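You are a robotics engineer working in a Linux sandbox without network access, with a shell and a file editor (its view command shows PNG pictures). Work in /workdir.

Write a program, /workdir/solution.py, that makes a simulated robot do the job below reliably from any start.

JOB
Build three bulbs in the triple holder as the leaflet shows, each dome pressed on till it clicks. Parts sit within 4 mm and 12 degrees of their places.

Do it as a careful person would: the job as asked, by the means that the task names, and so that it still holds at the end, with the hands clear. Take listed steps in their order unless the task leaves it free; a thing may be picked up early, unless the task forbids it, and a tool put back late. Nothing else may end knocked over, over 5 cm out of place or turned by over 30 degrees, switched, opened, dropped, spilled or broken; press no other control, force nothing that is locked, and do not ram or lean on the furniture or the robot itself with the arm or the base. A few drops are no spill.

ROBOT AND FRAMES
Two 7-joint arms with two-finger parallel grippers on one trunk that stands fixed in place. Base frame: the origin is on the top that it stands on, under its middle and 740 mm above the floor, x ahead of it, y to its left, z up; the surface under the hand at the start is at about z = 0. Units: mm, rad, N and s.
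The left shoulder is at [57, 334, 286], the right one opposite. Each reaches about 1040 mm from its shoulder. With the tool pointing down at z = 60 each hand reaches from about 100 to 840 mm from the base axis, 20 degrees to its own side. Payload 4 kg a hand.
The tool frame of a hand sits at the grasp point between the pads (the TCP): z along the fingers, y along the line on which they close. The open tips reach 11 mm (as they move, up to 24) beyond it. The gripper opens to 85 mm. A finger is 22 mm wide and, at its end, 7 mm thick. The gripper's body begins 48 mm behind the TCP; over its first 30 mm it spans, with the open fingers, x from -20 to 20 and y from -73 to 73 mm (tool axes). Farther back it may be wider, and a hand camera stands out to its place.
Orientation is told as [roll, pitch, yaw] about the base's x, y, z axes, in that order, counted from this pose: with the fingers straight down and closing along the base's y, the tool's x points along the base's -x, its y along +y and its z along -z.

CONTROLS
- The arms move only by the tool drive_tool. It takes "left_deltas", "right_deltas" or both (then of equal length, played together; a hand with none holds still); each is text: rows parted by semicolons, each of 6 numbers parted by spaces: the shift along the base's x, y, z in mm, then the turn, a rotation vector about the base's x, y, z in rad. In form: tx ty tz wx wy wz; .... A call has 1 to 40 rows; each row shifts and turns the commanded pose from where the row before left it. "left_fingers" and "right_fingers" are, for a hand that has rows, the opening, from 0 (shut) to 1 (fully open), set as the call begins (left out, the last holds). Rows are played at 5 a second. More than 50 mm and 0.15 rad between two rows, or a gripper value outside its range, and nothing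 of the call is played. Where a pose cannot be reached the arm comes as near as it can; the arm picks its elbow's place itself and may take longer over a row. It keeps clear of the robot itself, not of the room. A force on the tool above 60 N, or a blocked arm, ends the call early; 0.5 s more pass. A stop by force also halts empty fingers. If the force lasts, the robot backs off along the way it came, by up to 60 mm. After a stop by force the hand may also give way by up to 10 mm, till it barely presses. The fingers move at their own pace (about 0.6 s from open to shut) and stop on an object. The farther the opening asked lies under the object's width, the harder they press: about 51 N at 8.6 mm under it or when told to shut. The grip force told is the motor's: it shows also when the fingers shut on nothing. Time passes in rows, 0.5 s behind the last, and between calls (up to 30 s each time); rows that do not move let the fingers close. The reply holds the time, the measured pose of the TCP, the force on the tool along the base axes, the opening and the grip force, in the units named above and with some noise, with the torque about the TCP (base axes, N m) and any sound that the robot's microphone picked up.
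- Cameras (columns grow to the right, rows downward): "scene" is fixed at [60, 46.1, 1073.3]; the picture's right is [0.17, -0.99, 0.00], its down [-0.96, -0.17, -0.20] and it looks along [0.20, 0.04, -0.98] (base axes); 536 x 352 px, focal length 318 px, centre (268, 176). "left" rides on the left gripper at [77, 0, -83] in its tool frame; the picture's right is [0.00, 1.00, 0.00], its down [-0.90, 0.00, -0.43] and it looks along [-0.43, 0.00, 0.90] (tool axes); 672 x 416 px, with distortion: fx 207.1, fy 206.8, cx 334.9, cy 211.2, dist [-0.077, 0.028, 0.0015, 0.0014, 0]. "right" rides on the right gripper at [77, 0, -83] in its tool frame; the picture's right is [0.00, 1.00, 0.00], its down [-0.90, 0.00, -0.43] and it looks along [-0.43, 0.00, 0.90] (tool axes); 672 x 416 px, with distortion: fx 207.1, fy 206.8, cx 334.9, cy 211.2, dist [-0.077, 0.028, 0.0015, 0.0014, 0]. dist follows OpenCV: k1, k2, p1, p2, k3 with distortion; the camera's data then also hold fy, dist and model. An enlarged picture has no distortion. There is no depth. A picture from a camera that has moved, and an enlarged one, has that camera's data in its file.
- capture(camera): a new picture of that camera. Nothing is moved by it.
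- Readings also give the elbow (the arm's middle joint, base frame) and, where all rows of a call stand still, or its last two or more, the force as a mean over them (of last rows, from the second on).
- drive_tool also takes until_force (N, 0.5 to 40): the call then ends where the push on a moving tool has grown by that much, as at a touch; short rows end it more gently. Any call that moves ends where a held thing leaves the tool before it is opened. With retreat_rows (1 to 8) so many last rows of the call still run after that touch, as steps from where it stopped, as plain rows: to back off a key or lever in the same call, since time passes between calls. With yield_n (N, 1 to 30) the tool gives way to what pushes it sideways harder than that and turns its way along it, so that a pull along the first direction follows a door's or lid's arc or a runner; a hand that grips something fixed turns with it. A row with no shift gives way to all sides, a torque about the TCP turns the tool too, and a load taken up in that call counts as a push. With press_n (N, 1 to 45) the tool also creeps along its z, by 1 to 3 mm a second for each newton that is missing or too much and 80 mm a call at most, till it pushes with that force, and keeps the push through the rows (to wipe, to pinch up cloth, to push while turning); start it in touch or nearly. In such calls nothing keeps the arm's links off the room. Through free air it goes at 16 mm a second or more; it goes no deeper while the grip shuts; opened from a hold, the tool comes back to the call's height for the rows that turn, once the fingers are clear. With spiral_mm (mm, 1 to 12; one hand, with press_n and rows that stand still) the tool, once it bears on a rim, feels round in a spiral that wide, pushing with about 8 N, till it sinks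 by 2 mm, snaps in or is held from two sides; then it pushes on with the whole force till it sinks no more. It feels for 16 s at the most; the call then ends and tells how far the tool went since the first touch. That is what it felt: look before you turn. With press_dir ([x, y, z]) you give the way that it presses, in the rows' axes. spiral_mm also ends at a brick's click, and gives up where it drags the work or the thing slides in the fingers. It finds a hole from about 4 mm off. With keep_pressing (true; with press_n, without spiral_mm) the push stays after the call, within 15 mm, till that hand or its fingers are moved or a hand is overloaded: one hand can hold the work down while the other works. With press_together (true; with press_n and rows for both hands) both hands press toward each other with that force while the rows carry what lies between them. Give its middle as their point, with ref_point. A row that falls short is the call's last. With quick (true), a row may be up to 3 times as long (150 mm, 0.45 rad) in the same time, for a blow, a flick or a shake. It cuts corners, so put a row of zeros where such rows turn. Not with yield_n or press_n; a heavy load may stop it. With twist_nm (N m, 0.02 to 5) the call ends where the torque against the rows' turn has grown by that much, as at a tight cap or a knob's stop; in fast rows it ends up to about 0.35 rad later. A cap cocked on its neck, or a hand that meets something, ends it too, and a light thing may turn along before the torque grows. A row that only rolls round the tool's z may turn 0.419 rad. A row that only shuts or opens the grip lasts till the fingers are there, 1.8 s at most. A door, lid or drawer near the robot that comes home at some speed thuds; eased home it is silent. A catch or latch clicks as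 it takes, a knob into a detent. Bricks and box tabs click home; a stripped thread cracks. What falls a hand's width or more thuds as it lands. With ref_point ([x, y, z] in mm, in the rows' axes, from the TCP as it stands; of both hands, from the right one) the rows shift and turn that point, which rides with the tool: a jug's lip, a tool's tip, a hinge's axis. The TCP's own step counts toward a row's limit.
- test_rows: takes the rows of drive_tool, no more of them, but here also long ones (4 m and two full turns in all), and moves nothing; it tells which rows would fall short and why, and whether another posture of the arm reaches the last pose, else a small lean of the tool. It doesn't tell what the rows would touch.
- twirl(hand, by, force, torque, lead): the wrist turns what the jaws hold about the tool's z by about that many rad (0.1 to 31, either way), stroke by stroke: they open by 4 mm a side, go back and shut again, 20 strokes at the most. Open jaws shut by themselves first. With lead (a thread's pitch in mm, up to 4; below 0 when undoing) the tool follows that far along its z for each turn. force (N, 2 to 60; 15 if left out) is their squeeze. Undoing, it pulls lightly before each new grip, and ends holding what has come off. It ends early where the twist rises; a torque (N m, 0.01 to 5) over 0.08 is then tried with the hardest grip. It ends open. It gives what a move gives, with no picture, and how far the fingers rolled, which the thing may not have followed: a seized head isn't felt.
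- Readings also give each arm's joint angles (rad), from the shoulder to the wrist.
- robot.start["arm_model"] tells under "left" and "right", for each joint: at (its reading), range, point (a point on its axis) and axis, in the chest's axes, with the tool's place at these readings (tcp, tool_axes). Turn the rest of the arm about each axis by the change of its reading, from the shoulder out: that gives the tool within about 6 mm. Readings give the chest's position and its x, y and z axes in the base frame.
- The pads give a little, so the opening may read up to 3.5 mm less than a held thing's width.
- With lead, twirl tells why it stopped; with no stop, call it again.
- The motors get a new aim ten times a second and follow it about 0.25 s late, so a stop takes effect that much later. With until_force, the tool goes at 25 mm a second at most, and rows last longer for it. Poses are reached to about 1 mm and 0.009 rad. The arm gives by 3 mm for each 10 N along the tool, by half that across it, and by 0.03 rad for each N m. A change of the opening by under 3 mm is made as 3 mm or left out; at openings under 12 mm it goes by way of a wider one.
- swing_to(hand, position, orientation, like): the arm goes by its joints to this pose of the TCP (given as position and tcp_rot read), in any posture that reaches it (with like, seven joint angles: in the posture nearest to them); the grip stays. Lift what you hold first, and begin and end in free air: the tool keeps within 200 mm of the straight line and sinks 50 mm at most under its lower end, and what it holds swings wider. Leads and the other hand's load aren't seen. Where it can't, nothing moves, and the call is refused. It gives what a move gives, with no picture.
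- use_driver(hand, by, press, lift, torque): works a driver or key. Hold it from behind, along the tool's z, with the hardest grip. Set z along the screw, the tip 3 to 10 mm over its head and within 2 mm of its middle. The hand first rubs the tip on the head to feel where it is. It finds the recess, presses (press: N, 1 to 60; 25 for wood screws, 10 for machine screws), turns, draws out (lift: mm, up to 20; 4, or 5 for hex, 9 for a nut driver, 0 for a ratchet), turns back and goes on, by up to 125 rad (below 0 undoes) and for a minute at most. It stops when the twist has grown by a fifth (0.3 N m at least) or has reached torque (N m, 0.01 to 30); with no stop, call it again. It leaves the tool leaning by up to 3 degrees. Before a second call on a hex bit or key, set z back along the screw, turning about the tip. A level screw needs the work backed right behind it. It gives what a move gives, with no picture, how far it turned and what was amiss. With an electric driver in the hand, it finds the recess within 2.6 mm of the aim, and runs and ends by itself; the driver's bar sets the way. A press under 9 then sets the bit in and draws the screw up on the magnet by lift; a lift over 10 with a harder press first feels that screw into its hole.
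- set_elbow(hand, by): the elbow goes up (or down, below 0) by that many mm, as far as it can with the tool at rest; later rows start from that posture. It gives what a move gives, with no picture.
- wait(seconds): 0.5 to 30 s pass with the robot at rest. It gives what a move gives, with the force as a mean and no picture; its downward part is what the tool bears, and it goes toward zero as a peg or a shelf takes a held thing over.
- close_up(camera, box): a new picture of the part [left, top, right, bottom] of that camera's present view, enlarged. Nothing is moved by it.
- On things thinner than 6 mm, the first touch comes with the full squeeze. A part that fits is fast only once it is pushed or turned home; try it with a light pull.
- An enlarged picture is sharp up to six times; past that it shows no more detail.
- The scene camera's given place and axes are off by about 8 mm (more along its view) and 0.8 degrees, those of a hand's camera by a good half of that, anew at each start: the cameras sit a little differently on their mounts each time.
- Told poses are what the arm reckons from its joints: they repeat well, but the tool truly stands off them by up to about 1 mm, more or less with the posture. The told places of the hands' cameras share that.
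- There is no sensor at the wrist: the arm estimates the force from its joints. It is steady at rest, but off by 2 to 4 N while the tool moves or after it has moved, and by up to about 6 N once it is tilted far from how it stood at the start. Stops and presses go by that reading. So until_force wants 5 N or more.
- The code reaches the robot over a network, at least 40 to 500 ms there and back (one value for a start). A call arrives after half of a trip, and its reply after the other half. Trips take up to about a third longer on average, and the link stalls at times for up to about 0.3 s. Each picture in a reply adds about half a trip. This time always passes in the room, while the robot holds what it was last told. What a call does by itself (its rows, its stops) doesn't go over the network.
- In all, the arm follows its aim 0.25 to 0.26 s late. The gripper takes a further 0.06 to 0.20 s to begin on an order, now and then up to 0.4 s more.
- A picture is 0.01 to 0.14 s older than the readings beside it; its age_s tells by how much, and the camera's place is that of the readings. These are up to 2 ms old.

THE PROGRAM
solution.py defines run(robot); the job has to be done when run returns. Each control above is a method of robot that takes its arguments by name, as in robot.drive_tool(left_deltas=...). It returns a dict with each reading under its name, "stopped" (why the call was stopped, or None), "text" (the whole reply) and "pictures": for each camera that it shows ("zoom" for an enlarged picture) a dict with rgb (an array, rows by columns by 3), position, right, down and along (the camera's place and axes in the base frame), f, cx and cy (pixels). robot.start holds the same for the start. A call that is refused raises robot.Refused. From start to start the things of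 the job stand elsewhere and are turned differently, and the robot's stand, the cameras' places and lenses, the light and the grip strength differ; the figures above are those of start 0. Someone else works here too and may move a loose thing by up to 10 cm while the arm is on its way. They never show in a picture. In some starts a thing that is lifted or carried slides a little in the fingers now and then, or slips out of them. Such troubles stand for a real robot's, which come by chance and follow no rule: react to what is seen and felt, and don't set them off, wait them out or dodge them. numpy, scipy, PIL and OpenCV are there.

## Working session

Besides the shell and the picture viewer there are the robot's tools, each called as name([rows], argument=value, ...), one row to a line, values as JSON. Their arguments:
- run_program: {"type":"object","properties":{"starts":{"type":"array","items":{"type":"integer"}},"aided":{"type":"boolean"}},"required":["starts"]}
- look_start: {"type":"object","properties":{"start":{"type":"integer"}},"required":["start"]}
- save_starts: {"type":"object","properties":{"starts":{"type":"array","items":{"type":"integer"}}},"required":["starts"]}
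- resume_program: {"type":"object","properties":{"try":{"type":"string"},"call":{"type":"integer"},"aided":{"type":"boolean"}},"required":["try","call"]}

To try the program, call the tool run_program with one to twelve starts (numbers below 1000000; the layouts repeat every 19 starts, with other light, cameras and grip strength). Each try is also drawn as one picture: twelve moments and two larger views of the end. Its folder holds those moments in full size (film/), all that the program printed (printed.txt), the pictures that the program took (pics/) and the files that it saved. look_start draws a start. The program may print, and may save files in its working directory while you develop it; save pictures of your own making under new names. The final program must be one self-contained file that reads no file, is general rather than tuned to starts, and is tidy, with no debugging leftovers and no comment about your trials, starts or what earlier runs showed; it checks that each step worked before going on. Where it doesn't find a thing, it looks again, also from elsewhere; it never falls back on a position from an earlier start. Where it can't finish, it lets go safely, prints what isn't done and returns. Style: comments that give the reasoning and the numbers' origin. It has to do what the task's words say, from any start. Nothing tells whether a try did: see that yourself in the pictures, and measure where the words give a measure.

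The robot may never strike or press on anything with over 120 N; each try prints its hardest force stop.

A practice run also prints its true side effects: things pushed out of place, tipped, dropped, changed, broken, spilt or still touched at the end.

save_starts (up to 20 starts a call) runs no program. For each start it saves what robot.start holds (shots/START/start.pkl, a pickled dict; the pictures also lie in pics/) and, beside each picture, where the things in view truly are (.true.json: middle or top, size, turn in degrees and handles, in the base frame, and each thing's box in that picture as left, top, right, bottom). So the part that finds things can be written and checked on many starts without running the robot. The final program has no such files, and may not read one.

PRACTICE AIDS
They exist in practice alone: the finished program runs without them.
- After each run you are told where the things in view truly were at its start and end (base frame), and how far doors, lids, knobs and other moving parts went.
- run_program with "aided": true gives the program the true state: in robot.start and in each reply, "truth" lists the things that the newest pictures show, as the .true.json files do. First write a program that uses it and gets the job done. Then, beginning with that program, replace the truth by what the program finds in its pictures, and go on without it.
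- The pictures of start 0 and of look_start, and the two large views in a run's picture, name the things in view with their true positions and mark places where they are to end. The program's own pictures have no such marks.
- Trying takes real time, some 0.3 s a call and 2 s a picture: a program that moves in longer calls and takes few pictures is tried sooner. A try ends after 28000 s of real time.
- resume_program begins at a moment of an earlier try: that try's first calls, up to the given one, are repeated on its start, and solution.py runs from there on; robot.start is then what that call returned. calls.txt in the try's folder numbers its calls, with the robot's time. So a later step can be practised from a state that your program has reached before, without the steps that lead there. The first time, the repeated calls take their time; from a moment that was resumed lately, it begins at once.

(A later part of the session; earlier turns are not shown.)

```bash
cd /workdir && cat src/c_fit* src/c_parts*
```

```text
# ---------------------------------------------------------------------------------------------
# Fitting outlines to pictures
# ---------------------------------------------------------------------------------------------

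# The outline of a convex set of points. Crossing it outward, the view's `field` falls (sign 1)
# or rises (-1); without a field any step in colour will do. It does not show behind the pieces
# in `behind`, nor outside the piece `within`.
Edge = namedtuple("Edge", "points field sign behind within", defaults=(None, 1, (), None))


def hull_of(uv):
    """Indices of the convex hull, in the order that puts its outside on the right."""
    return cv2.convexHull(uv.astype(np.float32), returnPoints=False)[:, 0]


def depth_inside(piece_uv, uv):
    """How many pixels each of `uv` lies inside the hull of `piece_uv`."""
    corners = piece_uv[hull_of(piece_uv)]
    sides = np.roll(corners, -1, 0) - corners
    inward = np.c_[-sides[:, 1], sides[:, 0]] / np.maximum(np.hypot(*sides.T), 1e-9)[:, None]
    return (uv @ inward.T - (corners * inward).sum(1)).min(1)


def trace(edge, project, count=64):
    """Points evenly spread over the part of an outline that the thing itself does not hide,
    with their outward normals in the picture."""
    uv = project(edge.points)
    loop = hull_of(uv)
    loop = np.r_[loop, loop[0]]
    sides = np.diff(uv[loop], axis=0)
    lengths = np.maximum(np.hypot(*sides.T), 1e-9)
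    ends = np.cumsum(lengths)
    along = (np.arange(count) + 0.5) / count * ends[-1]
    side = np.searchsorted(ends, along)
    rest = ((ends[side] - along) / lengths[side])[:, None]
    points = edge.points[loop[side]] * rest + edge.points[loop[side + 1]] * (1 - rest)
    normals = np.c_[sides[side, 1], -sides[side, 0]] / lengths[side, None]
    keep = np.ones(count, bool)
    for piece in edge.behind:
        keep &= depth_inside(project(piece), project(points)) < -1.5
    if edge.within is not None:
        keep &= depth_inside(project(edge.within), project(points)) > 2
    return points[keep], normals[keep]


def find_steps(view, edge, uv, normals, reach):
    """Search along the normals for the edge: how far out it lies, and whether it was found."""
    offsets = np.arange(-reach - 2, reach + 2.1, 0.5)
    places = uv[:, None] + offsets[:, None] * normals[:, None]

    def slope(field, blur):
        return 2 * gaussian_filter1d(sample(field, places), 2 * blur, axis=1, order=1, mode="nearest")

    # The step in colour tells just where an edge is; the field tells whether it is the right one.
    strength = np.sqrt(sum(slope(view.rgb[..., channel], 0.8) ** 2 for channel in range(3)))
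    if edge.field:
        strength *= ramp(-edge.sign * slope(getattr(view, edge.field), 1.5), 0.02, 0.15)
    best = strength[:, 4:-4].argmax(1) + 4
    before, peak, after = (strength[np.arange(len(uv)), best + step] for step in (-1, 0, 1))
    between = 0.25 * (before - after) / np.minimum(before - 2 * peak + after, -1e-6)
    return offsets[best] + between.clip(-0.5, 0.5), (peak > 2.5) & (peak >= before) & (peak >= after)


def fit(views, edges, place, start, spread, reaches, hidden=None):
    """Fit parameters so that the edges lie on those in the pictures.

    `place(x)` gives the thing's pose and the camera's fix (None to leave it); `spread` tells how
    far each parameter may be from its start. The search narrows through `reaches` (mm).
    Returns the parameters and the share of the outline in view that was found.
    """
    start, spread = np.array(start, float), np.array(spread, float)
    x, share = start.copy(), 0.0

    def projector(view, x):
        pose, fix = place(x)
        return lambda points: view.pixels(apply(pose, points), fix)

    for reach in reaches:
        marks, in_view = [], 0
        for view in views:
            project = projector(view, x)
            for edge in edges:
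                points, normals = trace(edge, project)
                shown = view.shows(project(points), hidden(view) if hidden else None)
                if shown.sum() < 3:
                    continue
                points, normals, uv = points[shown], normals[shown], project(points[shown])
                scale = view.scale(apply(place(x)[0], points.mean(0)))
                offsets, found = find_steps(view, edge, uv, normals, max(reach * scale, 1.5))
                marks.append((view, points[found], normals[found],
                              (uv + offsets[:, None] * normals)[found], scale))
                in_view += len(points)
        if sum(len(mark[1]) for mark in marks) < 8:
            return x, 0.0

        def misses(x):
            """In pixels."""
            return np.concatenate([((projector(view, x)(points) - found) * normals).sum(1)
                                   for view, points, normals, found, _ in marks])

        scales = np.concatenate([np.full(len(mark[1]), mark[4]) for mark in marks])
        # An edge is good to 0.4 pixels and the shapes to 0.15 mm; neighbouring marks share
        # their error, so four count as one.
        noise = np.hypot(0.4, 0.15 * scales)
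        tolerance = np.maximum(2 * noise, reach * scales / 2)
        for _ in range(4):
            miss = misses(x)
            slopes = np.stack([(misses(x + step) - miss) / 1e-4 for step in np.eye(len(x)) * 1e-4], 1)
            weights = 1 / (1 + (miss / tolerance) ** 2) ** 2 / (4 * noise ** 2)
            x = x - np.linalg.solve((slopes.T * weights) @ slopes + np.diag(spread ** -2),
                                    (slopes.T * weights) @ miss + (x - start) / spread ** 2)
        share = (np.abs(misses(x)) < 3 * noise).sum() / in_view
    return x, share


def contrast(view, edge, pose, shifts, hidden):
    """For each shift in the picture, how well an outline parts its field from the rest."""
    def project(points):
        return view.pixels(apply(pose, points))

    points, normals = trace(edge, project, 40)
    uv = project(points) + shifts[:, None]
    step = normals * max(1.2, 1.1 * view.scale(pose[:3, 3]))
    field, shown = getattr(view, edge.field), view.shows(uv, hidden)
    # An outline that is mostly hidden proves little.
    return (((sample(field, uv - step) - sample(field, uv + step)) * shown).sum(1)
            / np.maximum(shown.sum(1), 28))


# ---------------------------------------------------------------------------------------------
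# The parts
# ---------------------------------------------------------------------------------------------

# Shapes as measured on the parts, each from the middle of its foot when upright. A housing's
# pins and its pocket's long side lie along its x, and so does a driver's long side.
HOUSING_CAP = lathe((11, 0), (11, 20))
HOUSING_NECK = lathe((12.2, 20), (17, 36))
HOUSING_CUP = lathe((17, 36), (27.1, 57.5), (27.1, 64))
HOUSING_LIP = lathe((23.5, 64), (23.3, 70.3))
HOUSING_RIM = lathe((27.15, 58.8), (27.15, 64), (23.2, 70.3))
HOUSING_SHELL = np.vstack([ring(11.5, 20), HOUSING_RIM])
HOUSING_BODY = np.vstack([HOUSING_CAP, HOUSING_CUP, ring(22, 47), ring(23.3, 70.3)])
HOUSING_SIDES = [Edge(HOUSING_CAP, behind=[HOUSING_NECK, HOUSING_CUP]),
                 Edge(HOUSING_NECK, behind=[HOUSING_CAP, HOUSING_CUP]),
                 Edge(HOUSING_CUP, "white", behind=[HOUSING_NECK, HOUSING_LIP]),
                 Edge(HOUSING_LIP, "white", behind=[HOUSING_CUP])]
BORE = ring(18.5, 66)
POCKET = [Edge(block(8.75, 5.77, 39.5), within=BORE), Edge(block(12.3, 9.6, 44.6), within=BORE)]
DRIVER_BLOCK = block(7, 5, 26.6, 37.7)
DRIVER_FOOT = block(5.8, 4.8, 1.3, 7)
PLATE_DISC = lathe((21, 0), (21, 2))
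PLATE_POST = lathe((6, 2), (6, 16))
DOME_SHELL = lathe((27, 0), *((27 * np.cos(a), 9.5 + 23 * np.sin(a)) for a in np.arange(0, 90, 9) * DEG))


@dataclass(eq=False)
class Kind:
    name: str
    body: np.ndarray
    edge: Edge       # the outline by which it is found
    belly: float     # the height of that outline's middle
    rests: tuple     # the turns in which it can lie on the top, upright first
    rights: tuple    # tilts in degrees from which it falls back upright
    marks: list      # the outlines that show while it is held
    pinch: float     # the height at which the pads take it
    bite: float      # how far the fingertips go on below that
    width: float     # between the pads
    keyed: bool      # whether its turn matters in the holder
    home: float      # the height of its foot in the finished bulb
    seat: float      # the same when it is let go
    top: float       # the height of the bulb with this part in


HOUSING = Kind("housing", HOUSING_BODY, Edge(HOUSING_SHELL, "white"), belly=58,
               rests=(turn(), turn(y=74 * DEG), turn(y=np.pi)), rights=(0,),
               marks=[Edge(HOUSING_RIM), Edge(BORE, within=ring(22, 70.3)),
                      Edge(HOUSING_CAP, behind=[HOUSING_SHELL])],
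               pinch=61, bite=13.5, width=54, keyed=True, home=24, seat=24, top=94.5)
# A driver is held by its very end: fingers that go deep into a housing wedge in it. It is let
# go with its foot 6 mm inside the pocket.
DRIVER = Kind("driver", block(8, 5, 0, 13, 26, 38), Edge(DRIVER_BLOCK, "cheeks"), belly=32,
              rests=(turn(), turn(x=np.pi / 2), turn(y=np.pi / 2)), rights=(0,),
              marks=[Edge(DRIVER_BLOCK, "cheeks"), Edge(DRIVER_FOOT, "red", behind=[DRIVER_BLOCK])],
              pinch=33, bite=3.75, width=10, keyed=True, home=50, seat=57, top=94.5)
PLATE = Kind("diode plate", np.vstack([PLATE_DISC, PLATE_POST]),
             Edge(PLATE_DISC, "white", behind=[lathe((5, 3), (5, 15))]), belly=1,
             rests=(turn(), turn(y=137 * DEG), turn(y=np.pi)), rights=(0, 30, 55),
             marks=[Edge(PLATE_DISC, behind=[PLATE_POST]), Edge(PLATE_POST)],
             pinch=14, bite=9.75, width=12, keyed=False, home=90, seat=90, top=106)
DOME = Kind("dome", DOME_SHELL, Edge(DOME_SHELL, "white"), belly=11,
            rests=(turn(), turn(y=np.pi)), rights=(0, 30, 50), marks=[Edge(DOME_SHELL)],
            pinch=10, bite=7, width=54, keyed=False, home=88, seat=90, top=121)
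KINDS = (HOUSING, DRIVER, PLATE, DOME)


class Part:
    """A loose part, where it was last seen."""

    def __init__(self, kind, pose, score=1.0):
        self.kind, self.pose = kind, pose
        self.score = score      # how well it matched the picture
        self.trust = 0.0        # the same, weighed by how good the view was
        self.oriented = kind is not HOUSING  # a housing's turn shows only from above
        self.failures = 0
        self.lean = 0.0         # of the hand that took it

    @property
    def middle(self):
        return apply(self.pose, [0, 0, self.kind.belly])

    @property
    def points(self):
        return apply(self.pose, self.kind.body)

    @property
    def upright(self):
        return self.pose[2, 2] > 0.97

    def solid(self):
        top = self.points[:, 2].max()
        if abs(self.pose[2, 2]) > 0.97:
            radius = np.hypot(self.kind.body[:, 0], self.kind.body[:, 1]).max()
            return Solid(*self.pose[:2, 3], 0, 0, 0, radius, top)
        (x, y), (length, width), angle = cv2.minAreaRect(self.points[:, :2].astype(np.float32))
        return Solid(x, y, angle * DEG, length / 2, width / 2, 0, top)

    def gone_from(self, view):
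        """Whether a picture shows the bare top where the part should be, or shows its place so
        well that it would be found there anew."""
        steepness = view.steepness(self.middle)
        if steepness > 0.95 and view.scale(self.middle) > 2 and view.shows(view.pixels(self.points)).all():
            return True
        uv = view.pixels(self.middle + np.vstack([ring(2, 0, 4), ring(6, 0, 6)]))
        return steepness > 0.5 and view.shows(uv).all() and sample(view.green, uv).min() > 0.7

    def headings(self):
        """The hand's headings to try; the first meets the part squarely."""
        along = self.pose[:2, 0] if abs(self.pose[2, 2]) > 0.97 else self.pose[:2, 2]
        steps = np.arange(0, 360, 15) * DEG
        if self.kind is HOUSING and abs(self.pose[2, 2]) < 0.97:
            # Taken more askew than this, its cone would squirt out of the fingers.
            steps = steps[np.abs(np.sin(steps)) < 0.6]
        return bearing(along) + steps

    def grasp(self, heading, lean):
        """The tool's pose for taking the part, and the part's width between the pads there."""
        kind, points = self.kind, self.points
        # An overturned plate has to be taken by its rim; a standing one by its post, over the disc.
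        point = self.middle if kind is PLATE and not self.upright else apply(self.pose, [0, 0, kind.pinch])
        floor = points[:, 2].min() + (4 if kind is PLATE and self.upright else 1.5)
        # The more a finger leans, the nearer to its lower corner it has to take a low thing.
        corner = 11 * np.clip(lean / (45 * DEG), -1, 1)
        point[2] = max(point[2] - kind.bite, floor + (11 - abs(corner)) * abs(np.sin(lean)))
        x, y, z = apply(turn(z=-heading), points - point).T
        between = y[(np.abs(x) < 12) & (z > 0)]
        width = np.ptp(between)
        return (tool_pose(point, heading, lean) @ shift(corner, width / 2 - between.max(), -tip_reach(width)),
                width)

    def level(self):
        """For a part posed in the tool frame, the hand's lean that sets it upright."""
        return np.arctan2(self.pose[0, 2], -self.pose[2, 2])


def refine(view, kind, pose, hidden, reaches=(4, 2, 1)):
    """The pose of a part on the top, fitted in place and yaw, and the share of its outline found."""
    middle = shift(*apply(pose, [0, 0, kind.belly]))

    def place(x):
        return shift(x[0], x[1]) @ middle @ turn(z=x[2]) @ np.linalg.inv(middle) @ pose, None

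    round_about = kind is not DRIVER and abs(pose[2, 2]) > 0.99
    edges = HOUSING_SIDES if kind is HOUSING and not round_about else [kind.edge]
    x, share = fit([view], edges, place, [0, 0, 0], [6, 6, 1e-6 if round_about else 0.3],
                   reaches, lambda _: hidden)
    return place(x)[0], share


def turn_to_pocket(view, pose):
    """An upright housing's pose, turned as its pocket shows, or None where that is not clear."""
    offsets = np.linspace(-1.5, 1.5, 13) * view.scale(pose[:3, 3] + [0, 0, 42])
    shade = np.log(view.light + 5)

    def strength(yaw):
        def project(points):
            return view.pixels(apply(pose @ turn(z=yaw), points))

        total = 0.0
        for edge in POCKET:
            points, normals = trace(edge, project, 48)
            across = sample(shade, project(points)[:, None] + offsets[:, None] * normals[:, None])
            # A sharp step counts, a shadow's slow one does not: hence the second difference.
            bends = np.abs(across[:, 4:] - 2 * across[:, 2:-2] + across[:, :-4])
            total += np.minimum(bends[:, 2:-2].max(1), 0.15).sum()
        return total

    yaws = np.arange(0, 180, 3) * DEG
    strengths = np.array([strength(yaw) for yaw in yaws])
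    best = yaws[strengths.argmax()]
    if strengths.max() < 1.15 * strengths[np.abs(wrap(yaws - best, np.pi)) > 30 * DEG].max():
        return None
    x, _ = fit([view], POCKET, lambda x: (shift(x[0], x[1]) @ pose @ turn(z=x[2]), None),
               [0, 0, best], [0.5, 0.5, 0.05], (0.8, 0.6))
    return pose @ turn(z=x[2])


def measure_held(view, held):
    """A held part's pose in the tool frame, and the share of its outline found. Between the
    pads it can only slide, and tilt about the line on which they close."""
    pinch = shift(*apply(held.pose, [0, 0, held.kind.pinch]))

    def moved(x):
        return shift(*x[:3]) @ pinch @ turn(y=x[3]) @ np.linalg.inv(pinch) @ held.pose

    # A dome is thin, and the grip makes it oval.
    squeeze = np.diag([1, view.arm.gap / DOME.width if held.kind is DOME else 1, 1, 1])

    def attempt(start, spread, reaches):
        return fit([view], held.kind.marks, lambda x: (view.tool @ squeeze @ moved(x), None),
                   start, spread, reaches)

    # One picture tells depth and tilt badly: they stay as they were taken while that fits.
    x, share = attempt([0, 0, 0, 0], [1, 1, 0.1, 0.002], (2, 1, 0.6))
    if share < 0.75 or abs(x[0]) > 1.5:
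        x, share = max((attempt([across, 0, along, tilt], [2, 1, 2, 0.05], (3, 2, 1, 0.6))
                        for across, along, tilt in itertools.product((0, -4, 4), (0, 4), (0, -0.2, 0.2))),
                       key=lambda result: result[1] - 0.01 * np.abs(result[0] * [1, 1, 1, 20]).sum())
    return moved(x), share


def is_home(view, kind, axis):
    """Whether a picture from above shows a part in its place in the socket with this axis."""
    home = axis @ shift(z=kind.home)
    edges = kind.marks if kind is PLATE else [kind.edge]
    x, share = fit([view], edges, lambda x: (home @ shift(*x[:3]) @ turn(z=x[3]), None),
                   [0, 0, 0, 0], [1, 1, 2, 0.05], (2, 1, 0.6))
    if kind is PLATE and diodes(view, home) < 0.5:
        return False
    return share > 0.6 and np.hypot(x[0], x[1]) < 2.5 and abs(x[2]) < 2.5


def diodes(view, pose):
    """From 0 to 1, how clearly a plate's ring of yellow diodes shows."""
    uv = view.pixels(apply(pose, ring(15.5, 2, 48)))
    return ramp(np.percentile(sample(view.yellow + view.wood, uv), 80), 0.02, 0.2)


def inner_match(view, kind, pose):
    """From 0 to 1, how well what lies inside an outline suits that part lying that way."""
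    def look(field, points):
        return sample(field, view.pixels(apply(pose, points)))

    if kind is DRIVER:
        # The red foot shows unless the yellow block is in front of it.
        foot = view.pixels(apply(pose, DRIVER_FOOT * [0.6, 0.6, 1]))
        open_ = depth_inside(view.pixels(apply(pose, DRIVER_BLOCK)), foot) < -1
        return 0.5 + 0.5 * ramp(sample(view.red, foot[open_]).mean(), 0.05, 0.4) if open_.mean() > 0.6 else 0.85
    bright = np.percentile(look(view.light, kind.edge.points * [0.8, 0.8, 1]), 80)
    if kind is PLATE:
        leds = diodes(view, pose)
        if pose[2, 2] < 0:
            return 0.85 * (1 - leds) * ramp(look(view.light, ring(8, 0)).min() / bright, 0.4, 0.7)
        return max(leds, ramp(look(view.light, lathe((5, 10), (5, 15))).min() / bright, 0.75, 0.5))
    if kind is DOME:
        # A dome is plain, unless the edge of a shadow runs across it.
        plain = ramp(np.percentile(look(view.light, lathe((4, 16), (12, 16))), 10) / bright, 0.45, 0.7)
        return max(plain, 0.45) * (1.0 if pose[2, 2] > 0 else 0.85)
    if pose[2, 2] < 0:
        return 0.85 * ramp(np.percentile(look(view.white * view.light, ring(8, 0)), 30) / bright, 0.8, 0.5)
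    if pose[2, 2] < 0.9:
        return 0.9
    return ramp(np.percentile(look(view.light, lathe((6, 68), (14, 68))), 20) / bright, 0.85, 0.65)


def identify(view, room, seed, kinds, hidden):
    """The part, of these kinds and however it lies, that best explains the picture at a pixel."""
    steps = np.arange(-3, 4)
    grid = np.stack(np.meshgrid(steps, steps), -1).reshape(-1, 2)
    # From afar a driver is a speck, and of the other parts only a lying housing looks different.
    coarse = view.scale(view.hit(seed, 20)) < 1.2
    if coarse and kinds == (DRIVER,):
        on_wood = room.ground(view.hit(seed, HOLDER[2]))
        return Part(DRIVER, shift(*view.hit(seed, DRIVER.belly) - [0, 0, DRIVER.belly]), 0.3 if on_wood else 0.6)
    best = None
    for kind in kinds:
        for rest in kind.rests[:2 if kind is HOUSING else 1] if coarse else kind.rests:
            round_about = kind is not DRIVER and abs(rest[2, 2]) > 0.99
            belly = apply(rest, [0, 0, kind.belly])
            height = belly[2] - apply(rest, kind.body)[:, 2].min()
            height += room.ground(view.hit(seed, height + HOLDER[2]))

            def posed(uv, yaw):
                return shift(*view.hit(uv, height)) @ turn(z=yaw) @ shift(*-belly) @ rest

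            shifts = grid * view.scale(view.hit(seed, height)) * (0.8 if kind is DRIVER else 2.0)
            guesses = []
            for yaw in [0.0] if round_about else np.arange(0, 360, 20) * DEG:
                scores = contrast(view, kind.edge, posed(seed, yaw), shifts, hidden)
                pose = posed(seed + shifts[scores.argmax()], yaw)
                guesses.append((scores.max() * (inner_match(view, kind, pose) if kind is DRIVER else 1), pose))
            score, pose = max(guesses, key=lambda guess: guess[0])
            if score < (0.12 if best is None else 0.4 * best.score):
                continue
            pose, _ = refine(view, kind, pose, hidden, (3, 1.5))
            score = contrast(view, kind.edge, pose, np.zeros((1, 2)), hidden)[0] * inner_match(view, kind, pose)
            if best is None or score > best.score:
                best = Part(kind, pose, score)
    return best


def seeds(view, room, hidden):
    """Pixels that may be the middle of a part, with the kinds that it could be."""
    white = ((view.white > 0.5) & ~hidden).astype(np.uint8)
    # A post, a bore and the diodes are holes in the white.
    contours, _ = cv2.findContours(white, cv2.RETR_EXTERNAL, cv2.CHAIN_APPROX_SIMPLE)
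    cv2.drawContours(white, contours, -1, 1, -1)
    radius = cv2.distanceTransform(white, cv2.DIST_L2, 5)
    taken = np.zeros_like(white)
    for _ in range(40):
        v, u = np.unravel_index(radius.argmax(), radius.shape)
        size = float(radius[v, u])
        if size < 2.5:
            break
        cv2.circle(radius, (int(u), int(v)), int(1.4 * size) + 1, 0, -1)
        if 8 < size / view.scale(view.hit((u, v), 20)) < 45:
            cv2.circle(taken, (int(u), int(v)), int(1.3 * size) + 1, 1, -1)
            yield np.array([u, v], float), (HOUSING, PLATE, DOME)
    # A faint yellow will do on the green, but not on wood; yellow within white is a plate's diodes.
    wooden = view.cover([solid_points(board) for board in room.boards], grow=3)
    yellow = (view.cheeks > np.where(wooden, 0.85, 0.25)) & ~hidden & (taken & white == 0)
    _, _, stats, middles = cv2.connectedComponentsWithStats(yellow.astype(np.uint8))
    for area, middle in zip(stats[1:, cv2.CC_STAT_AREA], middles[1:]):
        if area > 3 and 30 < area / view.scale(view.hit(middle, 30)) ** 2 < 900:
            yield middle, (DRIVER,)


def scan(view, room):
    """All the loose parts that a picture shows."""
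    hidden = view.robot | view.cover(room.fixture_pieces(), grow=2)
    found = []
    for seed, kinds in seeds(view, room, hidden):
        place = view.hit(seed, 20)
        if view.steepness(place) < 0.55 or room.inset(place) < 0:
            continue
        part = identify(view, room, seed, kinds, hidden)
        if part is None or part.score <= 0.3 or room.inset(part.middle) < 20:
            continue
        # A part that is half hidden is easily taken for another.
        if view.shows(view.pixels(apply(part.pose, part.kind.edge.points)), hidden).mean() > 0.7:
            part.trust = part.score * view.steepness(part.middle) ** 2 * np.sqrt(view.scale(part.middle))
            found.append(part)
    return found
```

```bash
cd /workdir && cat src/d_room* src/e_arm*
```

```text
# ---------------------------------------------------------------------------------------------
# The room
# ---------------------------------------------------------------------------------------------

# An upright obstacle: a rectangle of half sizes (a, b) with a rounded margin, from bottom to
# top. Its half size b shrinks by `taper` for each mm of height.
Solid = namedtuple("Solid", "x y yaw a b margin top bottom taper", defaults=(0.0, 0.0))

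SHOULDERS = {"left": np.array([60.0, 330.0, 285.6]), "right": np.array([60.0, -330.0, 285.6])}
BASES = [Solid(x, y, 0, 0, 0, 50, 340) for x, y, _ in SHOULDERS.values()]
# The scene camera's mast: its foot, the bracket on it, and the pole that leans back from there.
MAST = [Solid(0, 0, 0, 0, 0, 48, 200), Solid(-20, 0, 0, 70, 22, 4, 220, 60),
        Solid(-100, 0, 0, 50, 0, 30, 900, 100)]
# The leaflet is folded like a roof; the boards are given as half length, half width, height.
LEAFLET = (210.0, 96.5, 265.0)
HOLDER = (134.65, 39.7, 18.0)
SPARE_BOARDS = ((120.0, 35.0, 22.0), (95.0, 28.0, 18.0))
PITCH = 90.0  # between the holder's sockets


def solid_points(solid):
    """Points whose hull holds a solid."""
    loops = [block(solid.a, solid.b - solid.taper * z, z)[::2, None] + ring(solid.margin, 0, 12)
             for z in np.linspace(solid.bottom, solid.top, 5)]
    return apply(shift(solid.x, solid.y) @ turn(z=solid.yaw), np.vstack(loops).reshape(-1, 3))


def holder_edges():
    """The outlines of the holder's top and of its three sockets, in its own frame."""
    board = block(*HOLDER)
    flanges, collars = ([lathe(*profile) + [x, 0, 0] for x in (-PITCH, 0, PITCH)]
                        for profile in (((23.9, 18), (23.9, 22)), ((17.6, 22), (17.6, 44))))
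    sockets = [[Edge(flange, "ruddy", -1, [collar], board), Edge(collar, "ruddy", -1, [flange], board)]
               for flange, collar in zip(flanges, collars)]
    return Edge(board, "ruddy", 1, flanges + collars), sockets


def distance_to(solids, points):
    """The least distance from any of the points to any of the solids; below zero inside."""
    least = np.inf
    for solid in solids:
        near = points[points[:, 2] < solid.top + 40]
        if not len(near):
            continue
        x, y, z = near[:, 0] - solid.x, near[:, 1] - solid.y, near[:, 2]
        cos, sin = np.cos(solid.yaw), np.sin(solid.yaw)
        u = np.abs(x * cos + y * sin) - solid.a
        v = np.abs(y * cos - x * sin) - solid.b + solid.taper * np.minimum(z, solid.top)
        level = np.hypot(u.clip(0), v.clip(0)) + np.minimum(np.maximum(u, v), 0) - solid.margin
        upright = np.maximum(z - solid.top, solid.bottom - z if solid.bottom else -np.inf)
        distance = np.hypot(level.clip(0), upright.clip(0)) + np.minimum(np.maximum(level, upright), 0)
        least = min(least, distance.min())
    return least


class Room:
    """What is known of the bench: its green top, the walls, the leaflet, boards and parts."""

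    CELL = 4.0
    GRID = np.stack(np.meshgrid(np.arange(-300, 1100, CELL), np.arange(-1100, 900, CELL),
                                indexing="ij"), -1)
    # The bench stands in a corner: wherever its top ends ahead or to the right, a wall may rise.
    WALLWARD = np.array([[np.cos(a), np.sin(a)] for a in np.arange(-110, 56, 2.5) * DEG])

    def __init__(self):
        self.green = np.zeros(self.GRID.shape[:2], bool)
        self.outline = None      # of the top, a convex polygon
        self.leaflet = None
        self.boards = []
        self.parts = []          # the loose parts
        self.built = [0.0] * 3   # the height of what stands in each socket
        self.holder = None

    def level(self, z):
        return np.dstack([self.GRID, np.full(self.GRID.shape[:2], z)])

    def add_floor(self, view):
        """Note where a picture shows the bare top."""
        points = self.level(0.0)
        uv = view.pixels(points)
        green = view.shows(uv) & (sample(view.green, uv) > 0.7) & (view.steepness(points) > 0.35)
        self.green |= cv2.morphologyEx(green.astype(np.uint8), cv2.MORPH_OPEN, np.ones((3, 3))) > 0
        # Green patches elsewhere in the room are small beside the top.
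        _, labels, stats, _ = cv2.connectedComponentsWithStats(self.green.astype(np.uint8))
        large = 1 + np.flatnonzero(stats[1:, cv2.CC_STAT_AREA] * self.CELL ** 2 > 150 ** 2)
        if len(large):
            self.outline = cv2.convexHull(self.GRID[np.isin(labels, large)].astype(np.float32))

    def inset(self, point):
        """How far a point lies inside the edge of the top."""
        return cv2.pointPolygonTest(self.outline, (float(point[0]), float(point[1])), True)

    def is_bare(self, point, radius):
        near = np.hypot(*(self.GRID - point[:2]).T).T < radius
        return self.green[near].all()

    def best_rectangle(self, field, pattern, reach):
        """The place, yaw and score at which `pattern(u, v)` matches a map best."""
        steps = np.arange(-round(reach / self.CELL), round(reach / self.CELL) + 1) * self.CELL
        x, y = np.meshgrid(steps, steps, indexing="ij")

        def match(yaw):
            weights = pattern(x * np.cos(yaw) + y * np.sin(yaw), y * np.cos(yaw) - x * np.sin(yaw))
            score = cv2.filter2D(field.astype(np.float32), -1, weights.astype(np.float32),
                                 borderType=cv2.BORDER_CONSTANT)
            cell = np.unravel_index(score.argmax(), score.shape)
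            return float(score[cell]), *self.GRID[cell], yaw

        rough = max(match(yaw) for yaw in np.arange(-180, 180, 4) * DEG)
        return max(match(rough[3] + step) for step in np.arange(-3, 3.1, 1) * DEG)

    def find_leaflet(self):
        """The leaflet stands where the top was never seen, with the top showing before it."""
        on_top = cv2.fillConvexPoly(np.zeros(self.green.shape, np.uint8), np.round(
            (self.outline[:, 0] - self.GRID[0, 0]) / self.CELL)[:, ::-1].astype(np.int32), 1)
        width, depth, height = LEAFLET

        def pattern(u, v):
            front = v + depth
            under = (abs(u) < width) & (front > 0) & (front < 50)
            behind = (abs(u) < width - 40) & (front > 50) & (v < depth)
            before = (abs(u) < width + 30) & (front > -30) & (front < 50) & ~under
            return (under / under.sum() + behind / behind.sum() - before / before.sum()) / 3

        score, x, y, yaw = self.best_rectangle(on_top * (1 - 2.0 * self.green), pattern, 270)
        if score > 0.7:
            self.leaflet = Solid(x, y, yaw, width, depth, 5, height + 5, 0, depth / (height + 5))
        return self.leaflet is not None

    def find_boards(self, views):
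        """Find the holder and the two spare boards on a map of where the pictures show wood."""
        points = self.level(HOLDER[2] + 1)
        wood, weight = np.zeros(self.green.shape), np.full(self.green.shape, 1e-3)
        for view in views:
            uv = view.pixels(points)
            hidden = view.robot | view.cover([solid_points(self.leaflet)], grow=2) | (view.white > 0.7)
            share = view.shows(uv, hidden) * view.steepness(points).clip(0) ** 6
            wood += share * sample(view.wood * ramp(view.ruddy, 0.7, 1.4), uv)
            weight += share
        wood /= weight
        self.boards = []
        for size in (HOLDER,) + SPARE_BOARDS:
            def pattern(u, v):
                board = (abs(u) < size[0]) & (abs(v) < size[1])
                around = (abs(u) < size[0] + 16) & (abs(v) < size[1] + 16) & ~board
                if size is not HOLDER:
                    return board / board.sum() - around / around.sum()
                sockets = board & (np.hypot(wrap(u, PITCH), v) < 22)
                board &= ~sockets
                return board / board.sum() - around / around.sum() - 0.7 * sockets / sockets.sum()

            score, x, y, yaw = self.best_rectangle(wood, pattern, 165)
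            if score > 0.35:
                self.boards.append(Solid(x, y, yaw, size[0], size[1], 2, size[2]))
                local = apply(turn(z=-yaw), points - [x, y, 0])
                wood[(abs(local[..., 0]) < size[0] + 10) & (abs(local[..., 1]) < size[1] + 10)] = 0
                if size is HOLDER:
                    self.holder = shift(x, y) @ turn(z=yaw)
            elif size is HOLDER:
                return False
        return True

    def ground(self, point):
        """The height of what a thing at this place rests on."""
        probe = np.array([[point[0], point[1], 0.0]])
        return max([board.top for board in self.boards if distance_to([board], probe) < -4], default=0.0)

    def socket_solids(self):
        places = [apply(self.holder, [(index - 1) * PITCH, 0, 0]) for index in range(3)]
        # An empty socket is 44 high on a flange of radius 24; a bulb has a radius of 27.
        return [Solid(x, y, 0, 0, 0, 28 if top else 24, top or 44.0)
                for (x, y, _), top in zip(places, self.built)]

    def fixture_pieces(self):
        """Convex pieces over what could be taken for a loose part and is none."""
        return [solid_points(solid) for solid in [self.leaflet] + self.socket_solids()]

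    def note_parts(self, views):
        """Bring the list of loose parts up to date with these pictures."""
        found = [part for view in views for part in scan(view, self)]
        kept = [part for part in self.parts if not any(part.gone_from(view) for view in views)]
        self.parts = []
        for part in sorted(found + kept, key=lambda part: -part.trust * (0.8 if part in kept else 1)):
            # Two sightings this near are of one part: the better one counts.
            twins = [other for other in self.parts if apart(part.middle, other.middle)
                     < (20 if DRIVER in (part.kind, other.kind) else 36)]
            if twins:
                twins[0].failures = max(twins[0].failures, part.failures)
            else:
                self.parts.append(part)

    def parts_of(self, kind):
        """The loose parts of a kind, the surest first."""
        return [part for part in self.parts if part.kind is kind]

    def solids(self, without=None):
        """All obstacles but one: `without` is a part or a socket's number."""
        fixed = BASES + MAST + self.boards
        if self.leaflet is None:
            # Till the leaflet is found, it could stand anywhere.
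            return fixed + [Solid(0, 0, 0, 2000, 2000, 0, LEAFLET[2] + 20)]
        sockets = self.socket_solids() if self.holder is not None else []
        return (fixed + [self.leaflet] + [solid for index, solid in enumerate(sockets) if index != without]
                + [part.solid() for part in self.parts if part is not without])

    def clearance(self, points, without=None, others=()):
        """How near these points come to anything in the room."""
        # The walls are known to about 20 mm, from pictures that show their foot at a slant.
        walls = (self.outline[:, 0] @ self.WALLWARD.T).max(0) - 20
        # Things stand on the top and fingers come close to it, so it counts as a little lower.
        return min((walls - points[:, :2] @ self.WALLWARD.T).min(), points[:, 2].min() + 4,
                   distance_to(self.solids(without) + list(others), points))


# ---------------------------------------------------------------------------------------------
# The arms
# ---------------------------------------------------------------------------------------------

UPPER_ARM, FOREARM, WRIST_TO_TCP = 420.8, 314.4, 309.5
BALL = lathe((40, -45), (60, 0), (40, 45))[::4]  # holds a joint of the arm
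HOME_HEIGHT = 410.0  # the fingers pass over the leaflet
ROUTE_HEIGHTS = (0, 90, 130, 170, 210, 260, 320, 380, 430)
NEAR, WIDE = 3.0, 12.0  # the room to leave when going straight up or down, and when travelling
HOVER = 40.0  # the last stretch to a part: from here the fingertips clear its top


def rows_text(poses):
    return ";".join(" ".join(f"{value:.5f}" for value in np.r_[b[:3, 3] - a[:3, 3], turn_between(a, b)])
                    for a, b in zip(poses, poses[1:]))


class Link:
    """The robot, its two arms and their latest readings."""

    def __init__(self, robot, room):
        self.robot, self.readings = robot, robot.start
        self.sounds = []
        self.arms = [Arm(side, self, room) for side in SHOULDERS]

    def other(self, arm):
        return next(other for other in self.arms if other is not arm)

    def call(self, control, **arguments):
        """Use a control that moves something, and keep its readings."""
        try:
            self.readings = getattr(self.robot, control)(**arguments)
        except self.robot.Refused as refusal:
            raise Trouble(f"{control} was refused: {refusal}") from refusal
        if self.readings.get("heard"):
            self.sounds.append(str(self.readings["heard"]))
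        return self.readings

    def robot_pieces(self, viewer):
        """Convex pieces that hold as much of the robot as the viewer's camera may see."""
        pieces = [solid_points(solid) for solid in BASES + MAST[:2]]
        for arm in self.arms:
            joints = [arm.shoulder, np.array(self.readings[arm.side + "_elbow"])]
            if arm is not viewer:
                joints.append(apply(arm.pose, [0, 0, -WRIST_TO_TCP]))
                pieces.append(apply(arm.pose, hand_points(arm.gap)))
            pieces += [loft(a + BALL, b + BALL, 8) for a, b in zip(joints, joints[1:])]
        return pieces


class Arm:
    """One arm with its hand and camera. It keeps its elbow up, over the line to its wrist."""

    def __init__(self, side, link, room):
        self.side, self.link, self.room = side, link, room
        self.shoulder = SHOULDERS[side]
        self.outward = 1 if side == "left" else -1
        self.lens = link.readings["pictures"][side]
        self.cast = colour_cast(self.lens)
        self.fix = np.zeros(6)   # the camera's shift and turn on its mount
        self.holder = None       # the holder's pose by this arm's own reckoning
        self.held = None         # the part in the hand, posed in the tool frame
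        self.parked = False

    def read(self, name):
        return self.link.readings[f"{self.side}_{name}"]

    @property
    def pose(self):
        pose = shift(*self.read("position"))
        pose[:3, :3] = Rotation.from_euler("xyz", self.read("tcp_rot")).as_matrix() @ np.diag([-1, 1, -1])
        return pose

    @property
    def gap(self):
        return float(np.clip(self.read("finger_gap"), 0, FULL_GAP))

    @property
    def load(self):
        return None if self.held is None else self.held.points

    # -- kinematics --

    def joints(self, pose):
        """The joint angles for a pose with the elbow up, or None where that is out of reach."""
        wrist = apply(pose, [0, 0, -WRIST_TO_TCP]) - self.shoulder
        span, level = np.linalg.norm(wrist), np.hypot(wrist[0], wrist[1])
        # The elbow's stop keeps the wrist 244 mm from the shoulder; stretched out it is 735.
        if not 250 < span < 722 or level < 170:
            return None
        azimuth = bearing(wrist)
        lift = np.arctan2(level, wrist[2]) - np.arccos(
            (span ** 2 + UPPER_ARM ** 2 - FOREARM ** 2) / (2 * UPPER_ARM * span))
        elbow = np.arccos((span ** 2 - UPPER_ARM ** 2 - FOREARM ** 2) / (2 * UPPER_ARM * FOREARM))
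        hand = (turn(z=azimuth) @ turn(y=lift + elbow)).T @ pose @ turn(z=np.pi)
        bend = np.arccos(np.clip(hand[2, 2], -1, 1))
        if bend > 1.95:
            return None
        sign = self.outward
        return np.array([-sign * azimuth, lift, 0, elbow, sign * bearing(hand[:2, 2]), bend,
                         sign * np.arctan2(hand[2, 1], -hand[2, 0])])

    def forearm(self, pose):
        """Points over the forearm's lower half, with the elbow up."""
        joints, wrist = self.joints(pose), apply(pose, [0, 0, -WRIST_TO_TCP])
        if joints is None:
            return wrist[None]
        elbow = self.shoulder + apply(turn(z=-self.outward * joints[0]) @ turn(y=joints[1]), [0, 0, UPPER_ARM])
        return loft(wrist + BALL, (wrist + elbow) / 2 + BALL, 4)

    def coordinates(self, pose):
        """The wrist's bearing, the camera's heading counted from it, and the tool's tilt."""
        axis = np.cross([0, 0, -1], pose[:3, 2])
        tilt = axis * np.arctan2(np.linalg.norm(axis), -pose[2, 2]) / max(np.linalg.norm(axis), 1e-9)
        azimuth = bearing(apply(pose, [0, 0, -WRIST_TO_TCP]) - self.shoulder)
        return azimuth, wrap(bearing((turn(*tilt).T @ pose)[:2, 0]) - azimuth), tilt

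    def twist(self, pose):
        """How far the last joint is from its middle; its stop is at 3.05."""
        return abs(self.coordinates(pose)[1])

    def can_reach(self, pose):
        # The robot keeps a hand about 150 mm from the other arm's base.
        return (self.joints(pose) is not None and self.twist(pose) < 2.65
                and apart(pose[:3, 3], self.link.other(self).shoulder) > 150)

    def serves(self, point):
        """Whether the hand can work at a point with its fingers straight down."""
        return self.can_reach(tool_pose(point + [0, 0, 20], bearing(point - self.shoulder)))

    def leg(self, start, end, count, arc=False):
        """Poses from start to end, straight or round the shoulder, never through the last
        joint's stop."""
        (azimuth0, twist0, tilt0), (azimuth1, twist1, tilt1) = map(self.coordinates, (start, end))
        a, b = start[:3, 3] - self.shoulder, end[:3, 3] - self.shoulder
        sweep = wrap(bearing(b) - bearing(a)) if arc else 0.0
        b = apply(turn(z=-sweep), b)
        poses = []
        for t in np.linspace(0, 1, count + 1):
            point = self.shoulder + apply(turn(z=sweep * t), a + (b - a) * t)
            heading = azimuth0 + twist0 + (wrap(azimuth1 - azimuth0) + twist1 - twist0) * t
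            poses.append(shift(*point) @ turn(*(tilt0 + (tilt1 - tilt0) * t)) @ turn(z=heading) @ DOWN)
        return poses

    def row_count(self, start, end, arc=False, step=35.0):
        """Rows for a leg, inside the limits of 50 mm and 0.15 rad a row."""
        poses = self.leg(start, end, 6, arc)
        return max(int(np.ceil(6 * max(np.linalg.norm(b[:3, 3] - a[:3, 3]) / step,
                                       np.linalg.norm(turn_between(a, b)) / 0.125)))
                   for a, b in zip(poses, poses[1:])) or 1

    # -- planning --

    def clearance(self, poses, gap=None, load=None, without=None):
        """How near the hand, with its load, comes to anything in these poses."""
        points = hand_points(self.gap if gap is None else gap)
        if load is not None:
            points = np.vstack([points, load])
        other, others = self.link.other(self), []
        if other.parked:
            x, y, z = other.pose[:3, 3]
            others = [Solid(x, y, 0, 0, 0, 90, z + 360, z - 25)]
        clouds = [apply(pose, points) for pose in poses]
        # A leaning hand brings the forearm low.
        clouds += [self.forearm(pose) for pose in poses[::3] if pose[2, 2] > -0.9]
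        return self.room.clearance(np.vstack(clouds), without, others)

    def room_at(self, pose, gap, load=None, without=None):
        """The room that the hand has on the last stretch to a pose; below zero out of reach."""
        stretch = [pose @ shift(z=-back) for back in np.linspace(0, HOVER, 4)]
        if not (self.can_reach(stretch[0]) and self.can_reach(stretch[-1])):
            return -1.0
        return self.clearance(stretch, gap, load, without)

    def routes(self, start, end, gap=None, load=None):
        """Free ways between two poses, the lowest first: back along the tool, across, and in.
        A route is a list of legs (start, end, arc)."""
        def backed(pose, height):
            return pose @ shift(z=-max(height - pose[2, 3], 0) / max(-pose[2, 2], 0.7))

        def free(a, b, arc, room):
            poses = self.leg(a, b, 2 * self.row_count(a, b, arc), arc)
            return (all(self.can_reach(pose) for pose in poses[2::2])
                    and self.clearance(poses, gap, load) >= room)

        def crossings(a, b, detour):
            if not detour:
                return [[(a, b, False)], [(a, b, True)]]
            # The hand can turn and lean in the open, ahead of its own base.
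            hub = self.rest_pose(-25 * DEG, 340)
            c, d = (shift(*hub[:2, 3] - pose[:2, 3]) @ pose for pose in (a, b))
            return [[(a, c, False), (c, b, False)], [(a, d, False), (d, b, False)],
                    [(a, c, False), (c, d, False), (d, b, False)]]

        # A pose that is hemmed in may be left, as long as the hand comes no nearer to anything.
        least = min(NEAR, self.clearance([start], gap, load) - 0.5)
        lowest = min(start[2, 3], end[2, 3])
        for room, detour in ((WIDE, False), (WIDE, True), (least, False), (least, True)):
            for height in ROUTE_HEIGHTS:
                if 0 < height <= lowest or (height < 170 and room < WIDE):
                    continue
                a, b = backed(start, height), backed(end, height)
                if not (free(start, a, False, least) and free(b, end, False, NEAR)):
                    break
                for across in crossings(a, b, detour):
                    if all(free(*leg, room) for leg in across):
                        legs = [(start, a, False)] + across + [(b, end, False)]
                        yield [leg for leg in legs if not np.allclose(leg[0], leg[1], atol=1e-4)]

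    def test(self, legs):
        """Whether the robot finds all of these legs in reach, without meeting itself."""
        poses = [self.pose]
        for a, b, arc in legs:
            poses += self.leg(a, b, int(np.ceil(self.row_count(a, b, arc) / 5)), arc)[1:]
        try:
            reply = self.link.robot.test_rows(**{self.side + "_deltas": rows_text(poses[:41])})
        except self.link.robot.Refused:
            return False
        return "every row is in reach" in reply["text"]

    # -- moving --

    def drive(self, poses, gap=None, **options):
        """Play poses as rows; a stop is a trouble unless a touch was asked for."""
        if gap is not None:
            options[self.side + "_fingers"] = float(np.clip(gap / FULL_GAP, 0, 1))
        self.parked = False
        for first in range(0, len(poses) - 1, 40):
            reply = self.link.call("drive_tool", **options,
                                   **{self.side + "_deltas": rows_text(poses[first:first + 41])})
            if self.held and ("left the tool" in (reply["stopped"] or "") or self.gap < self.held.kind.width - 4.8):
                self.held = None
                raise Trouble("the part slipped from the fingers")
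            if reply["stopped"]:
                if "until_force" in options or "press_n" in options:
                    break
                raise Trouble(f"the {self.side} arm was stopped: {reply['stopped']}")
        return reply

    def move(self, end, arc=False, step=35.0, within=4.0, gap=None):
        """Go to a pose by one leg. Rows count from the measured pose, so that a rest left by
        friction or by a press is made up in the next round."""
        for _ in range(4):
            start = self.pose
            self.drive(self.leg(start, end, self.row_count(start, end, arc, step), arc), gap)
            miss = np.linalg.norm(self.pose[:3, 3] - end[:3, 3])
            askew = np.linalg.norm(turn_between(self.pose, end))
            if miss < within and askew < within / 100 + 0.003:
                return
        if miss > 4 or askew > 0.04:
            raise Trouble(f"the {self.side} arm fell {miss:.0f} mm short")

    def feel(self, end, force, step=3.0):
        """Go slowly toward a pose till the push grows by `force`; tell whether it did."""
        start = self.pose
        reply = self.drive(self.leg(start, end, self.row_count(start, end, step=step)), until_force=force)
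        return bool(reply["stopped"])

    def sink(self, end):
        """Come down on a pose in three stages. The joints stick by up to a millimetre; each stage
        makes up for what the last one left, without turning them back."""
        height = self.pose[2, 3] - end[2, 3]
        for rest in (min(height / 2, 8), min(height / 4, 4), 0):
            start, stop = self.pose, shift(z=rest) @ end
            self.drive(self.leg(start, stop, self.row_count(start, stop, step=8)))

    def back_off(self, distance):
        self.move(self.pose @ shift(z=-distance), step=10)

    def raise_elbow(self):
        """The arm lets its elbow drift down sideways, toward the walls; bring it back up."""
        joints = self.joints(self.pose)
        if joints is not None:
            sag = self.shoulder[2] + UPPER_ARM * np.cos(joints[1]) - self.read("elbow")[2]
            if sag > 18:
                self.link.call("set_elbow", hand=self.side, by=float(sag))

    def follow(self, legs):
        for start, end, arc in legs:
            stops = self.leg(start, end, -(-self.row_count(start, end, arc) // 14), arc)
            for stop in stops[1:]:
                self.move(stop, arc)
                if self.pose[2, 3] > 100:
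                    self.raise_elbow()

    def route_to(self, end, then=()):
        """A free route from here that the robot can play, along with the legs after it."""
        for legs in itertools.islice(self.routes(self.pose, end, load=self.load), 4):
            if not legs + list(then) or self.test(legs + list(then)):
                return legs
        return None

    def go(self, end):
        legs = self.route_to(end)
        if legs is None:
            raise Trouble(f"no free way for the {self.side} arm")
        self.follow(legs)

    def set_gap(self, gap):
        self.drive([self.pose] * 4, gap)

    def let_go(self, gap):
        self.held = None
        self.set_gap(gap)

    def rest_pose(self, outward=-10 * DEG, radius=400.0):
        """A pose high over the bench, turned to the arm's own side by `outward`."""
        azimuth = self.outward * outward
        x, y, _ = self.shoulder + apply(turn(z=azimuth), [radius, 0, 0])
        return tool_pose([x, y, HOME_HEIGHT], azimuth)

    def square_up(self):
        """High up and away from the walls, swing into the posture with the elbow up."""
        home = self.rest_pose()
        angles = Rotation.from_matrix(home[:3, :3] @ np.diag([-1, 1, -1])).as_euler("xyz")
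        self.link.call("swing_to", hand=self.side, position=home[:3, 3].tolist(),
                       orientation=angles.tolist(), like=self.joints(home).tolist())

    def park(self):
        """Stand aside, as far out as the walls allow."""
        if self.parked:
            return
        # With the upper arm upright, the first and the third joint can wind up against each other.
        if abs(self.read("joint angles")[2]) > 1.6 and self.held is None:
            self.go(self.rest_pose())
            self.square_up()
        for outward in np.arange(60, -16, -15) * DEG:
            pose = self.rest_pose(outward, 310)
            if self.clearance([pose], load=self.load) > 25:
                self.go(pose)
                self.parked = True
                return

    # -- looking --

    def capture(self):
        return View(self.link.robot.capture(camera=self.side)["pictures"][self.side], self)

    def close_up(self, points):
        """An enlarged picture that holds these points."""
        x, y, z = (apply(np.linalg.inv(self.pose), points) - CAMERA).T
        # The camera is turned 25.5 degrees toward the fingers.
        depth, down = np.maximum(0.9026 * z - 0.4305 * x, 1), -0.9026 * x - 0.4305 * z
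        flat = np.c_[y / depth, down / depth].clip(-2, 2)
        r2 = (flat ** 2).sum(1, keepdims=True)
        k1, k2 = self.lens["dist"][:2]
        uv = flat * (1 + k1 * r2 + k2 * r2 ** 2) * self.lens["f"] + [self.lens["cx"], self.lens["cy"]]
        size = np.array(self.lens["rgb"].shape[1::-1])
        # Past six times a picture shows no more; the margin allows for the camera's errors.
        half = size / 2 * np.clip(((np.ptp(uv, axis=0) + 24) / size).max(), 1 / 6, 1)
        middle = np.clip((uv.min(0) + uv.max(0)) / 2, half, size - half)
        box = [int(value) for value in np.r_[middle - half, middle + half]]
        return View(self.link.robot.close_up(camera=self.side, box=box)["pictures"]["zoom"], self)

    def view_poses(self, point, height):
        """Poses from which the camera sees a point, each with a cost: the best look straight
        down from about `height` above it."""
        here = self.pose
        headings = np.arange(12) * 30 * DEG
        for heading, slant, rise in itertools.product(headings, (0, 0.2, 0.45, 0.7), (0, 70, 150, 250)):
            above = height + rise
            eye = point + apply(turn(z=heading), [slant * above, 0, above])
            pose = tool_pose(eye, heading) @ shift(*-CAMERA)
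            if self.can_reach(pose):
                swing = abs(self.coordinates(pose)[1] - self.coordinates(here)[1])
                yield (4 * slant + rise / 150 + 0.12 * swing + 0.1 * self.twist(pose) ** 2
                       + apart(pose[:3, 3], self.shoulder) / 1500), pose

    def sees(self, pose, point, without=None):
        """Whether the hand is free in this pose and nothing stands in the camera's way."""
        sight = loft(np.atleast_2d(point), np.atleast_2d(apply(pose, CAMERA)), 30)[5:]
        return (self.clearance([pose], load=self.load) > WIDE
                and (self.room.leaflet is None or distance_to(self.room.solids(without), sight) > 12))
```

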